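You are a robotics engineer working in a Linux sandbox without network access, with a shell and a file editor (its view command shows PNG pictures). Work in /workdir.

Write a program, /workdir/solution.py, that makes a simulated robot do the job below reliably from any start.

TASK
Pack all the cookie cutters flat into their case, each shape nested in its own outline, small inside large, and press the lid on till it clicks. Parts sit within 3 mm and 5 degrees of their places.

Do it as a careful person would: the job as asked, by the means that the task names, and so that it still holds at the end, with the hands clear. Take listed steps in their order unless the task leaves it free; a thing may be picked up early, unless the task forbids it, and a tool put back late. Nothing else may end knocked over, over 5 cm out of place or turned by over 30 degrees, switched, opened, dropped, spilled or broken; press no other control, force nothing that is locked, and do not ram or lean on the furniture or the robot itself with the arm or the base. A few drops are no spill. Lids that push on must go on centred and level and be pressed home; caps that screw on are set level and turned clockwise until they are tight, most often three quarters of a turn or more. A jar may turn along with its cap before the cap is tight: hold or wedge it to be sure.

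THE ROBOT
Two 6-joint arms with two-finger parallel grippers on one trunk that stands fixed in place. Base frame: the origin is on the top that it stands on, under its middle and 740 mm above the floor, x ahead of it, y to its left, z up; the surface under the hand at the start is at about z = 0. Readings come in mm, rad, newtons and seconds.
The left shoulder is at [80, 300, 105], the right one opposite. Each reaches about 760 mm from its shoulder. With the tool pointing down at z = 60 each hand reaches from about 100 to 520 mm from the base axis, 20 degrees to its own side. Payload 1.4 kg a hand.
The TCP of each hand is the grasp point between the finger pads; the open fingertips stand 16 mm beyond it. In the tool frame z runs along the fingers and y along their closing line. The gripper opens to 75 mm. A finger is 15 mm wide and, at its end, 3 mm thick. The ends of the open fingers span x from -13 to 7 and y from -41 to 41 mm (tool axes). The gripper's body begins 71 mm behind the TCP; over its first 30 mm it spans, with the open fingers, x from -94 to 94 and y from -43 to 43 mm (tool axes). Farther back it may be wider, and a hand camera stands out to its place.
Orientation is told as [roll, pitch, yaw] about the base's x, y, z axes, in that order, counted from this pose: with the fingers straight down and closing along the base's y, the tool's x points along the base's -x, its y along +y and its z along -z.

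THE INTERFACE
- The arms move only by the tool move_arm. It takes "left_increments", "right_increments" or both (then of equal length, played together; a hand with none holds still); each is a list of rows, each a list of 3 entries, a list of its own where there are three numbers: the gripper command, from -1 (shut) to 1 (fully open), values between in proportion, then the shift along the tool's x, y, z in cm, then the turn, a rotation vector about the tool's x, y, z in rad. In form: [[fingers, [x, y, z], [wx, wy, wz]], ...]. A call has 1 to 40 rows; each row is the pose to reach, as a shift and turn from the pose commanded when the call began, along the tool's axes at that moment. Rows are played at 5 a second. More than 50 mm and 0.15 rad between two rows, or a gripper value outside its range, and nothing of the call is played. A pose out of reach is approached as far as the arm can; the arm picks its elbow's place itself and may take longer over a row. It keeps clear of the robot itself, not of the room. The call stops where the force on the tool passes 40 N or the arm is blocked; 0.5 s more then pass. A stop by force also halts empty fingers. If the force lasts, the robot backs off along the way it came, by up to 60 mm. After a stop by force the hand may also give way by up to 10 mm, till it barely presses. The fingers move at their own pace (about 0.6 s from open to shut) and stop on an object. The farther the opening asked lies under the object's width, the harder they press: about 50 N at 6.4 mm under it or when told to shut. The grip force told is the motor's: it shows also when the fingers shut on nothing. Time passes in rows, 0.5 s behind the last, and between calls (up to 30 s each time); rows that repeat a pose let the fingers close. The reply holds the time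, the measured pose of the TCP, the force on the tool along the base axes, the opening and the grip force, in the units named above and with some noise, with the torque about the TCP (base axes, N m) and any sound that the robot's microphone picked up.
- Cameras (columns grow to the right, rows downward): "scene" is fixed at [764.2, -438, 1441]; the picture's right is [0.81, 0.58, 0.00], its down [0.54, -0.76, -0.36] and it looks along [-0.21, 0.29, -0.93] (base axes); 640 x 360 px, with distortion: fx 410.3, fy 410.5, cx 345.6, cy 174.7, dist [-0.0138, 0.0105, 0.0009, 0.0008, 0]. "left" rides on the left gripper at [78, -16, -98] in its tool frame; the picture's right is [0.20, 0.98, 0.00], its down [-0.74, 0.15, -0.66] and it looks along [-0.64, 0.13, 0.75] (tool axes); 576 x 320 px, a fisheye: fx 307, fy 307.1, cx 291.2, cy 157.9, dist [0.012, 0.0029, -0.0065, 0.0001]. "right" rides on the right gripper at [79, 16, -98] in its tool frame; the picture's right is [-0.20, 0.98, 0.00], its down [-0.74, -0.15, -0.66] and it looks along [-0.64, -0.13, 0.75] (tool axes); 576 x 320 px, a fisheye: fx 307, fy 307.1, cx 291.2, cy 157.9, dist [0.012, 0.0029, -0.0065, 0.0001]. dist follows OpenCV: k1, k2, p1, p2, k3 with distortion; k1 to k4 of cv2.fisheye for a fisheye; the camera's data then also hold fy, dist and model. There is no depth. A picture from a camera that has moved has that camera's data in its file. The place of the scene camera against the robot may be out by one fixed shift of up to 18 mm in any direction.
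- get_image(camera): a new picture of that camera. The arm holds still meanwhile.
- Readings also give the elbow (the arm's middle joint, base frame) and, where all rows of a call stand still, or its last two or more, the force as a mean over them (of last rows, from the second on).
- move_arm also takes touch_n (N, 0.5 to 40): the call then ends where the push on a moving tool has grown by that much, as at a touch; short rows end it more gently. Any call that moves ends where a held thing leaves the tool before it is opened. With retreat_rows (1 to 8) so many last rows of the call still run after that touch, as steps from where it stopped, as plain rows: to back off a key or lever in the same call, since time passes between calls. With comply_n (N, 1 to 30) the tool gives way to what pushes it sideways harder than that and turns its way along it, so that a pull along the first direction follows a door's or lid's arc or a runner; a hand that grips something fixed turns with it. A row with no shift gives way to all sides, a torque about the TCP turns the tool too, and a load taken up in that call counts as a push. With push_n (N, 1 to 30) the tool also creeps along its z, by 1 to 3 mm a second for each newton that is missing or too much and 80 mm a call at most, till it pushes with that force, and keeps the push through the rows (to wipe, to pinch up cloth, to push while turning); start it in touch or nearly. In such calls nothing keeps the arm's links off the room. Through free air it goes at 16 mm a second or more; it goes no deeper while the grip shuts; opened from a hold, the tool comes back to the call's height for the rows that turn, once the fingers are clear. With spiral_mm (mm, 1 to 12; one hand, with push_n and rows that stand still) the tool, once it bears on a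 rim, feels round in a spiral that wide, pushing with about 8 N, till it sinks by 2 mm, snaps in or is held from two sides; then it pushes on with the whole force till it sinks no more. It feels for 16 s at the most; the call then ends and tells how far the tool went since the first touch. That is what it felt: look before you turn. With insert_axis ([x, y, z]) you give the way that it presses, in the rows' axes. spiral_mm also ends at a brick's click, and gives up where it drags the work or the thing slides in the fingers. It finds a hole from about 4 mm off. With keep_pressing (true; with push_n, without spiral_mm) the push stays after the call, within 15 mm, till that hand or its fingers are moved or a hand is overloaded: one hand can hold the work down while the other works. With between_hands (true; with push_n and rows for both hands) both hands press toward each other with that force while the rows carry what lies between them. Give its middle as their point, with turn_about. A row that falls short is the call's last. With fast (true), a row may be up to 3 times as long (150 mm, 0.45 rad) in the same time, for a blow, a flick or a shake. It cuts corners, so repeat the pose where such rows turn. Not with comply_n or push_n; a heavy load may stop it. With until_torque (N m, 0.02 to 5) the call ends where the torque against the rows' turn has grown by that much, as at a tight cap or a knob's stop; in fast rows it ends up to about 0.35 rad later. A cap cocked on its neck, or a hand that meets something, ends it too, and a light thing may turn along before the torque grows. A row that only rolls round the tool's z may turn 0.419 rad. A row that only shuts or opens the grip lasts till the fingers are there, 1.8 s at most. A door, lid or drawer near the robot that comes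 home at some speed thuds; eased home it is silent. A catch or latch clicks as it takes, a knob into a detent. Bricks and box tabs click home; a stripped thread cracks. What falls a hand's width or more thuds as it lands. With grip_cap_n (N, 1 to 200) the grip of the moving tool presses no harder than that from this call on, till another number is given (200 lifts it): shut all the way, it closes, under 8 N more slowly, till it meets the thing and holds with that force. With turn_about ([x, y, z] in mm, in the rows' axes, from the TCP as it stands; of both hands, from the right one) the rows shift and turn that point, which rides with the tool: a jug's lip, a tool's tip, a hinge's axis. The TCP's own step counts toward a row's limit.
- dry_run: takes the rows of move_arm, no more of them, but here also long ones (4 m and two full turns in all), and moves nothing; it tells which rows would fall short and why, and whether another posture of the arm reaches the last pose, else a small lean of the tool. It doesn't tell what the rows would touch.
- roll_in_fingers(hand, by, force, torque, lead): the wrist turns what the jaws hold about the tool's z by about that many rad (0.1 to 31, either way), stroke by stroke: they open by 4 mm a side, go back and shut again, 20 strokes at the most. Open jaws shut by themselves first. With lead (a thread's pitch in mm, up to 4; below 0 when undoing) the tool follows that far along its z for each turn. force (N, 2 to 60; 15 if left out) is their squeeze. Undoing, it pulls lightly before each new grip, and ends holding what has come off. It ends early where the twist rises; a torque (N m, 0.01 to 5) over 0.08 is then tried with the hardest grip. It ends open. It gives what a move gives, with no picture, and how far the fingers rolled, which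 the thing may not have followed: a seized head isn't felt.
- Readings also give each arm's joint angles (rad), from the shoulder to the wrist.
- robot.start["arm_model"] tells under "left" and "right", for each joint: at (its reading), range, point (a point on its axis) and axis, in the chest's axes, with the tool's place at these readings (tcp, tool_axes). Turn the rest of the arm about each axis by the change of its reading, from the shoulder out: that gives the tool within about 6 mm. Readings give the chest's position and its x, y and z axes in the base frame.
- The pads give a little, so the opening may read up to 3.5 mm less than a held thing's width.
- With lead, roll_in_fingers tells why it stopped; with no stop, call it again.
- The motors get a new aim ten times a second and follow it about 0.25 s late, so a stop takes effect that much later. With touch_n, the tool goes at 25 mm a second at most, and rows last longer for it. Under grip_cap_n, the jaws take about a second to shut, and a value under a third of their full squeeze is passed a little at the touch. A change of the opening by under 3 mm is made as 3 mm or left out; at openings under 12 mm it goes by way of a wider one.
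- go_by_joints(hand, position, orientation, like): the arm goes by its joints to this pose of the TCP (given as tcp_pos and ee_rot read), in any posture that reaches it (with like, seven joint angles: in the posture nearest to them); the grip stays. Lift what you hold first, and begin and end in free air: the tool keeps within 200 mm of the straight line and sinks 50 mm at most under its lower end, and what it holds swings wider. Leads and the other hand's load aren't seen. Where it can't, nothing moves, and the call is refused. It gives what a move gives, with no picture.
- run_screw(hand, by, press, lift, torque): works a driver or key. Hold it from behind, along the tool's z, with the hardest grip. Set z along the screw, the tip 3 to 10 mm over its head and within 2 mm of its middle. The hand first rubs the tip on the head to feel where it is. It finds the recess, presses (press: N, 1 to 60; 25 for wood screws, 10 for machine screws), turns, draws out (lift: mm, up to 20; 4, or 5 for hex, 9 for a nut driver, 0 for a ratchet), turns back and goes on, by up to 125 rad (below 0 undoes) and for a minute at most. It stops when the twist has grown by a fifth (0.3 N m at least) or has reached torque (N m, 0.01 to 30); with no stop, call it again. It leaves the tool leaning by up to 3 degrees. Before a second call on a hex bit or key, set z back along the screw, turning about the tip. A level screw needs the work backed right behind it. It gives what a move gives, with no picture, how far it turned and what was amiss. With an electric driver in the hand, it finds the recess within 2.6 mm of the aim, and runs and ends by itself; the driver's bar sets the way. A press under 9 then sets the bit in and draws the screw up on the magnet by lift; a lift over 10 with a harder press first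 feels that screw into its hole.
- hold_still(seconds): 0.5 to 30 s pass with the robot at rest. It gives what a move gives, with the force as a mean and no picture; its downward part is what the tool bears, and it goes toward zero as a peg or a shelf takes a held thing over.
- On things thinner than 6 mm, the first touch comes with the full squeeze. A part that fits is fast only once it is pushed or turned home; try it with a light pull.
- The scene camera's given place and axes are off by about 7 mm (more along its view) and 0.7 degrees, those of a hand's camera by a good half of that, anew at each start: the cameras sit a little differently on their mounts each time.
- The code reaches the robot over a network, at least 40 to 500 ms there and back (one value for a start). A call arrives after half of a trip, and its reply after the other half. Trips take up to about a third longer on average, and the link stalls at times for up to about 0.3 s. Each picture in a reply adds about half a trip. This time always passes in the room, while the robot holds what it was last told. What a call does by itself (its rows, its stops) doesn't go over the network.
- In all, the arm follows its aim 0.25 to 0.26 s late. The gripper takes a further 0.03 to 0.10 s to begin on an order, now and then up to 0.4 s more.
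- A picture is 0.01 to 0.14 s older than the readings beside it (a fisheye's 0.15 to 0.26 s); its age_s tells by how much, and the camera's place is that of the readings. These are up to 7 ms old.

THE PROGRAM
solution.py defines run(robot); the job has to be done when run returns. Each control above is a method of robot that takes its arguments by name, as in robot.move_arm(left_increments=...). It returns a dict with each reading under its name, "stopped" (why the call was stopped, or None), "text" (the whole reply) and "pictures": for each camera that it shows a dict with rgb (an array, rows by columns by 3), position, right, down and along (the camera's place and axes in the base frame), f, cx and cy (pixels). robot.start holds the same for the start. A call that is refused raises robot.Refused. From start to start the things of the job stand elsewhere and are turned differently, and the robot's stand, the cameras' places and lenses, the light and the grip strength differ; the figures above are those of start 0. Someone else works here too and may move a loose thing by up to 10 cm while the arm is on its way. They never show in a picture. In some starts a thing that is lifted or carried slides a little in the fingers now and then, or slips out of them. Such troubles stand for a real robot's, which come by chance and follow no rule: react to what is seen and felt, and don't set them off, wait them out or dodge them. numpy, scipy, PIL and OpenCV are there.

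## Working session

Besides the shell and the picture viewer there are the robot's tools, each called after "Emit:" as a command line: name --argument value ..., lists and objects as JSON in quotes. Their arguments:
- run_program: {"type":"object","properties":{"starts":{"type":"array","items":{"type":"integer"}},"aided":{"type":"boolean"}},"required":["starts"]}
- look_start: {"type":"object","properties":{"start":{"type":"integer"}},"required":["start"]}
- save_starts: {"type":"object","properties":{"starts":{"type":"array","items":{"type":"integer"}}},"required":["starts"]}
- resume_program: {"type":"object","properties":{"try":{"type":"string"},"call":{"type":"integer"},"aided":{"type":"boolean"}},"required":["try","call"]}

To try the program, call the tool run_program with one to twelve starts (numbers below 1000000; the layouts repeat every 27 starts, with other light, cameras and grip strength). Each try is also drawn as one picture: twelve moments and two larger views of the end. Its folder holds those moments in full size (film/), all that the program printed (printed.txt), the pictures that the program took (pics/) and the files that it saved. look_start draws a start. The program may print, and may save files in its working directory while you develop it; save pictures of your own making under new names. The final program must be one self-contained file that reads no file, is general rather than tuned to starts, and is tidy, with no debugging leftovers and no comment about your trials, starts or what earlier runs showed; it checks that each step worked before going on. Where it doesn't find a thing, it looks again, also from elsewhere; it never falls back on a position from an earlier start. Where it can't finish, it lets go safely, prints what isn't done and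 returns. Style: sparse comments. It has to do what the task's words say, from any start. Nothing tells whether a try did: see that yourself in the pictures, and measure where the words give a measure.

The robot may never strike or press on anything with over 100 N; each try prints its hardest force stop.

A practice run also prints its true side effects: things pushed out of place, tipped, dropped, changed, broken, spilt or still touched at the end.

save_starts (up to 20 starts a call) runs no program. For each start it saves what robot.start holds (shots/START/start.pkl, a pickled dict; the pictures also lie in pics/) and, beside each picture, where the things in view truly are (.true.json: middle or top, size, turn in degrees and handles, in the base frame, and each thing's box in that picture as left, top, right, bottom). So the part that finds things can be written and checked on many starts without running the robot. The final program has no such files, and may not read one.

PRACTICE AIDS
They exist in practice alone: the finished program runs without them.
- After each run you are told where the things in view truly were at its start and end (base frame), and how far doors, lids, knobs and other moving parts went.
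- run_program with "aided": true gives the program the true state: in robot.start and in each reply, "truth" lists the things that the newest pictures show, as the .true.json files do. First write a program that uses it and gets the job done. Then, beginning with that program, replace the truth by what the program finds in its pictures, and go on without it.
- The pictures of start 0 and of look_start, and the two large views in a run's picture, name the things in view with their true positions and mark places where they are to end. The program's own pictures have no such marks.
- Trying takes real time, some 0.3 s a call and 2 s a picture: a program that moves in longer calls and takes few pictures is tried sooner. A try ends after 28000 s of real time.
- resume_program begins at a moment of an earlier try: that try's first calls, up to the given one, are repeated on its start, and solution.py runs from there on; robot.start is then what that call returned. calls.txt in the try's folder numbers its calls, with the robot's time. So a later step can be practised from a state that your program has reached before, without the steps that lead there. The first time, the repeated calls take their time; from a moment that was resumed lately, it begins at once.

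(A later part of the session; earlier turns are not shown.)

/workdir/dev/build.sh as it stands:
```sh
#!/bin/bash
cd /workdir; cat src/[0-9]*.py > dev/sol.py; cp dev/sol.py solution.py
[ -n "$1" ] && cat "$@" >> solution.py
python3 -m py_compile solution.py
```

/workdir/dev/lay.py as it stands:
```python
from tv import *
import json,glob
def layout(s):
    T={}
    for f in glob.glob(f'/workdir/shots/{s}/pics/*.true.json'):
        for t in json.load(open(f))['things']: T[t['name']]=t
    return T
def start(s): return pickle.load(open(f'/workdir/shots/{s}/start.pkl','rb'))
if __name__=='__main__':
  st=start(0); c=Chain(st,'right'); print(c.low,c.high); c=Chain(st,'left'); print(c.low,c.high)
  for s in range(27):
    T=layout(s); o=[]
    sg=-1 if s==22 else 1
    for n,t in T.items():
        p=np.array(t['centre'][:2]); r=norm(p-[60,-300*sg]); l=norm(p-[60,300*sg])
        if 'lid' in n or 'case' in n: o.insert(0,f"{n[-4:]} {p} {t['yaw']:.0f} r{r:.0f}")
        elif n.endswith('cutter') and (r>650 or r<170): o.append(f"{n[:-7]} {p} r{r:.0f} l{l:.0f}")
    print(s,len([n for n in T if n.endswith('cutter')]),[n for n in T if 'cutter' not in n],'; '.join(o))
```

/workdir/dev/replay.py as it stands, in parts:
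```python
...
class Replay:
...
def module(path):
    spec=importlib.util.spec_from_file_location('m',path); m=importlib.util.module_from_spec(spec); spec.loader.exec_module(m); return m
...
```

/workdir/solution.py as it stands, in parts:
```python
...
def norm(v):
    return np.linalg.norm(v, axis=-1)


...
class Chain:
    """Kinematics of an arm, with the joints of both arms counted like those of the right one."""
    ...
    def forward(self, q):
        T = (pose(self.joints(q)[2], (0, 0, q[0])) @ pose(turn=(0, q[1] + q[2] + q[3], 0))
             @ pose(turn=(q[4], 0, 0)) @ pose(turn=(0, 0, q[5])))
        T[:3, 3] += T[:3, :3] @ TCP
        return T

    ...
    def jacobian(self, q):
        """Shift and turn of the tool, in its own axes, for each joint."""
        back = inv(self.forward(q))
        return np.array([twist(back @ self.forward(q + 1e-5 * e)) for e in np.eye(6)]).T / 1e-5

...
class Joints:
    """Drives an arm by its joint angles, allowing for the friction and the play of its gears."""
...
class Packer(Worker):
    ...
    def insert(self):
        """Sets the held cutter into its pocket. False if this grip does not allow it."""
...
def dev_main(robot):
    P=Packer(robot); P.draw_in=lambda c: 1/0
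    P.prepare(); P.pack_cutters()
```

View /tmp/a.png

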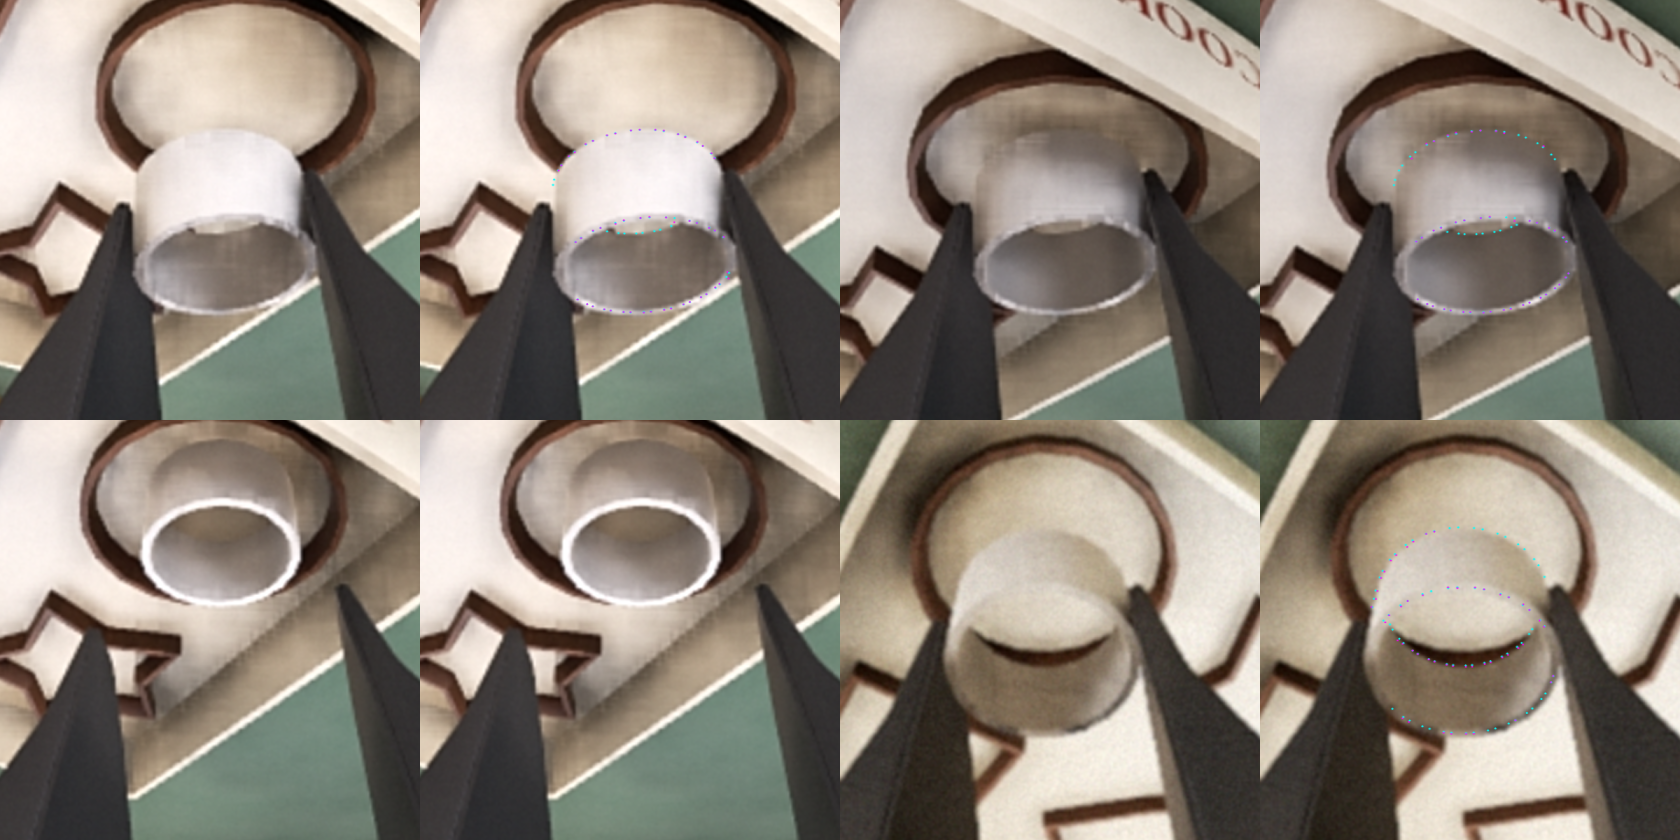

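```bash
cd /workdir/dev; ./build.sh; time python3 t_plan.py 2>&1 | cut -c1-420
```

```text
0 3s stage small heart r598; stage large round r585; NONE large square r648
1 3s stage medium heart r584; stage large heart r433
2 3s NONE large round r676
3 3s NONE small round r697; NONE large round r761
4 3s stage small heart r618; stage small square r584
5 3s stage small star r622
6 3s stage small star r594; stage small heart r460; NONE small round r681; NOROUTE small square r526; NONE large round r756; NONE large square r670
7 3s NONE small heart r668; stage small round r598; NONE large round r677
8 3s NONE small round r697
9 3s stage small heart r573; stage small round r644; stage large heart r567
10 3s stage small heart r588; NONE large round r717
11 3s stage small round r607; NONE large square r715
12 3s stage small square r582; stage large round r600
13 3s stage small round r599; stage large star r543; NOROUTE large star r543; stage large square r633
14 3s NONE small round r659
15 3s stage medium heart r604
16 3s stage tiny round r587; stage large heart r612; stage large round r597
17 3s NONE small heart r630; NONE small round r743
18 3s stage small round r610
19 3s stage small square r564; NOROUTE medium heart r513
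20 3s stage small square r572; stage medium heart r497; stage large round r593
21 3s NONE small heart r721; NONE small round r733; stage large star r564; NOROUTE large star r564; NONE large round r672; stage large square r573
22 3s NONE medium star r756
23 3s stage small round r612
24 3s 
25 3s stage small square r583; stage medium star r644
26 3s NONE tiny round r602
real	1m38.700s
user	1m38.727s
sys	0m0.127s
```

```bash
cd /workdir/dev; cat > t17.py <<'E'
from replay import *
import sys
np.set_printoptions(precision=2,suppress=True,linewidth=200)
for run in ('011_start24','011_start12'):
    m=module(f'/workdir/runs/{run}/solution.py'); rec=[]
    pl=m.Joints.play
    def spy(self,path,**k):
        r=pl(self,path,**k)
        if r and self.side=='right':
            T=self.chain.forward(self.motor); J=self.chain.jacobian(self.motor); R=T[:3,:3]
            f=np.array(self.reply['right_force']); t=np.array(self.reply['right_wrist_torque'])
            rec.append(np.r_[self.aim-self.motor, J.T@np.r_[R.T@f/1000,R.T@t]])
        return r
    m.Joints.play=spy
    try: m.dev_main(Replay(run))
    except BaseException as e: pass
    A=np.array(rec)
    for j in range(6):
        p=np.polyfit(A[:,j],A[:,6+j],1); print(j,p,np.corrcoef(A[:,j],A[:,6+j])[0,1].round(2),(A[:,j].std()*1000).round(1))
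E
python3 t17.py | grep -v Trying; python3 - <<'E'
import sys; sys.path.insert(0,'/workdir/dev')
from lay import *
st=start(0); c=Chain(st,'right'); print(c.low,c.high,c.base)
for s in range(27):
    T=layout(s); sg=-1 if s==22 else 1; o=[]
    for n in ('cookie cutter case','cutter case lid'):
        if n in T: p=np.array(T[n]['centre'][:2]); o.append(f"{p} yaw {T[n]['yaw']:.0f} r{norm(p-[60,-300*sg]):.0f} l{norm(p-[60,300*sg]):.0f}")
    print(s,' | '.join(o))
E
```

```text
0 [-24.1  -0. ] -0.42 2.9
1 [-6.1 -0. ] -0.14 10.0
2 [-59.4  -0. ] -0.68 8.6
3 [23.7 -0. ] 0.27 6.5
4 [3.2 0. ] 0.14 4.5
5 [-2.  0.] -0.24 7.6
0 [-15.3   0. ] -0.45 3.8
1 [-9.8  0.2] -0.25 16.0
2 [-60.6   0.1] -0.78 13.6
3 [29.   0.2] 0.33 8.2
4 [-15.8  -0. ] -0.7 4.3
5 [0.7 0. ] 0.06 8.2
[-2.58 -1.54  0.03 -1.54 -1.54 -2.06] [3.02 2.06 3.05 1.54 1.54 2.06] [  59.9 -300.   105. ]
0 [ 438. -198.] yaw -45 r392 l625 | [ 805. -118.] yaw 120 r767 l854
1 [ 320. -300.] yaw -90 r260 l654 | [ 590. -389.] yaw 24 r537 l869
2 [ 438. -198.] yaw -45 r392 l625 | [ 742. -263.] yaw 69 r683 l884
3 [ 438. -198.] yaw -45 r392 l625 | [ 807. -121.] yaw 89 r768 l857
4 [ 736. -189.] yaw -134 r685 l834
5 [ 368. -127.] yaw -45 r353 l526 | [721. -90.] yaw 75 r694 l767
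6 [500. -80.] yaw 0 r492 l581 | [793.  60.] yaw 30 r817 l771
7 [ 779. -188.] yaw -32 r728 l869
8 [ 368. -198.] yaw -45 r324 l586 | [681. -60.] yaw -38 r666 l718
9 [ 403. -163.] yaw -45 r369 l576 | [ 789. -202.] yaw -37 r736 l885
10 [ 438. -198.] yaw -45 r392 l625 | [ 791. -276.] yaw 71 r731 l931
11 [ 438. -198.] yaw -45 r392 l625 | [ 781. -172.] yaw -168 r732 l862
12 [ 438. -198.] yaw -45 r392 l625 | [ 798. -156.] yaw 43 r752 l868
13 [ 368. -127.] yaw -45 r353 l526 | [ 694. -154.] yaw -58 r651 l780
14 [ 368. -127.] yaw -45 r353 l526 | [ 685. -235.] yaw -131 r628 l823
15 [ 269. -297.] yaw 135 r209 l633 | [-120. -189.] yaw -111 r211 l521
16 [ 438. -198.] yaw -45 r392 l625 | [ 761. -124.] yaw -64 r723 l819
17 [ 438. -198.] yaw -45 r392 l625 | [ 702. -578.] yaw 35 r700 l1088
18 [ 403. -233.] yaw -45 r349 l634 | [ 733. -230.] yaw -120 r677 l857
19 [ 368. -127.] yaw -45 r353 l526 | [ 706. -102.] yaw -140 r676 l761
20 [ 368. -127.] yaw -45 r353 l526 | [668. -44.] yaw 7 r660 l699
21 [ 438. -198.] yaw -45 r392 l625 | [700. -99.] yaw -119 r671 l754
22 [368. 198.] yaw -135 r324 l586 | [ 388. -206.] yaw 71 r603 l341
23 [ 438. -198.] yaw -45 r392 l625 | [ 756. -276.] yaw -28 r696 l903
24 [ 269. -297.] yaw 135 r209 l633 | [-115. -159.] yaw 165 r225 l491
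25 [ 368. -127.] yaw -45 r353 l526 | [ 759. -208.] yaw 85 r705 l864
26 [ 368. -127.] yaw -45 r353 l526 | [ 809. -181.] yaw 135 r758 l890
```

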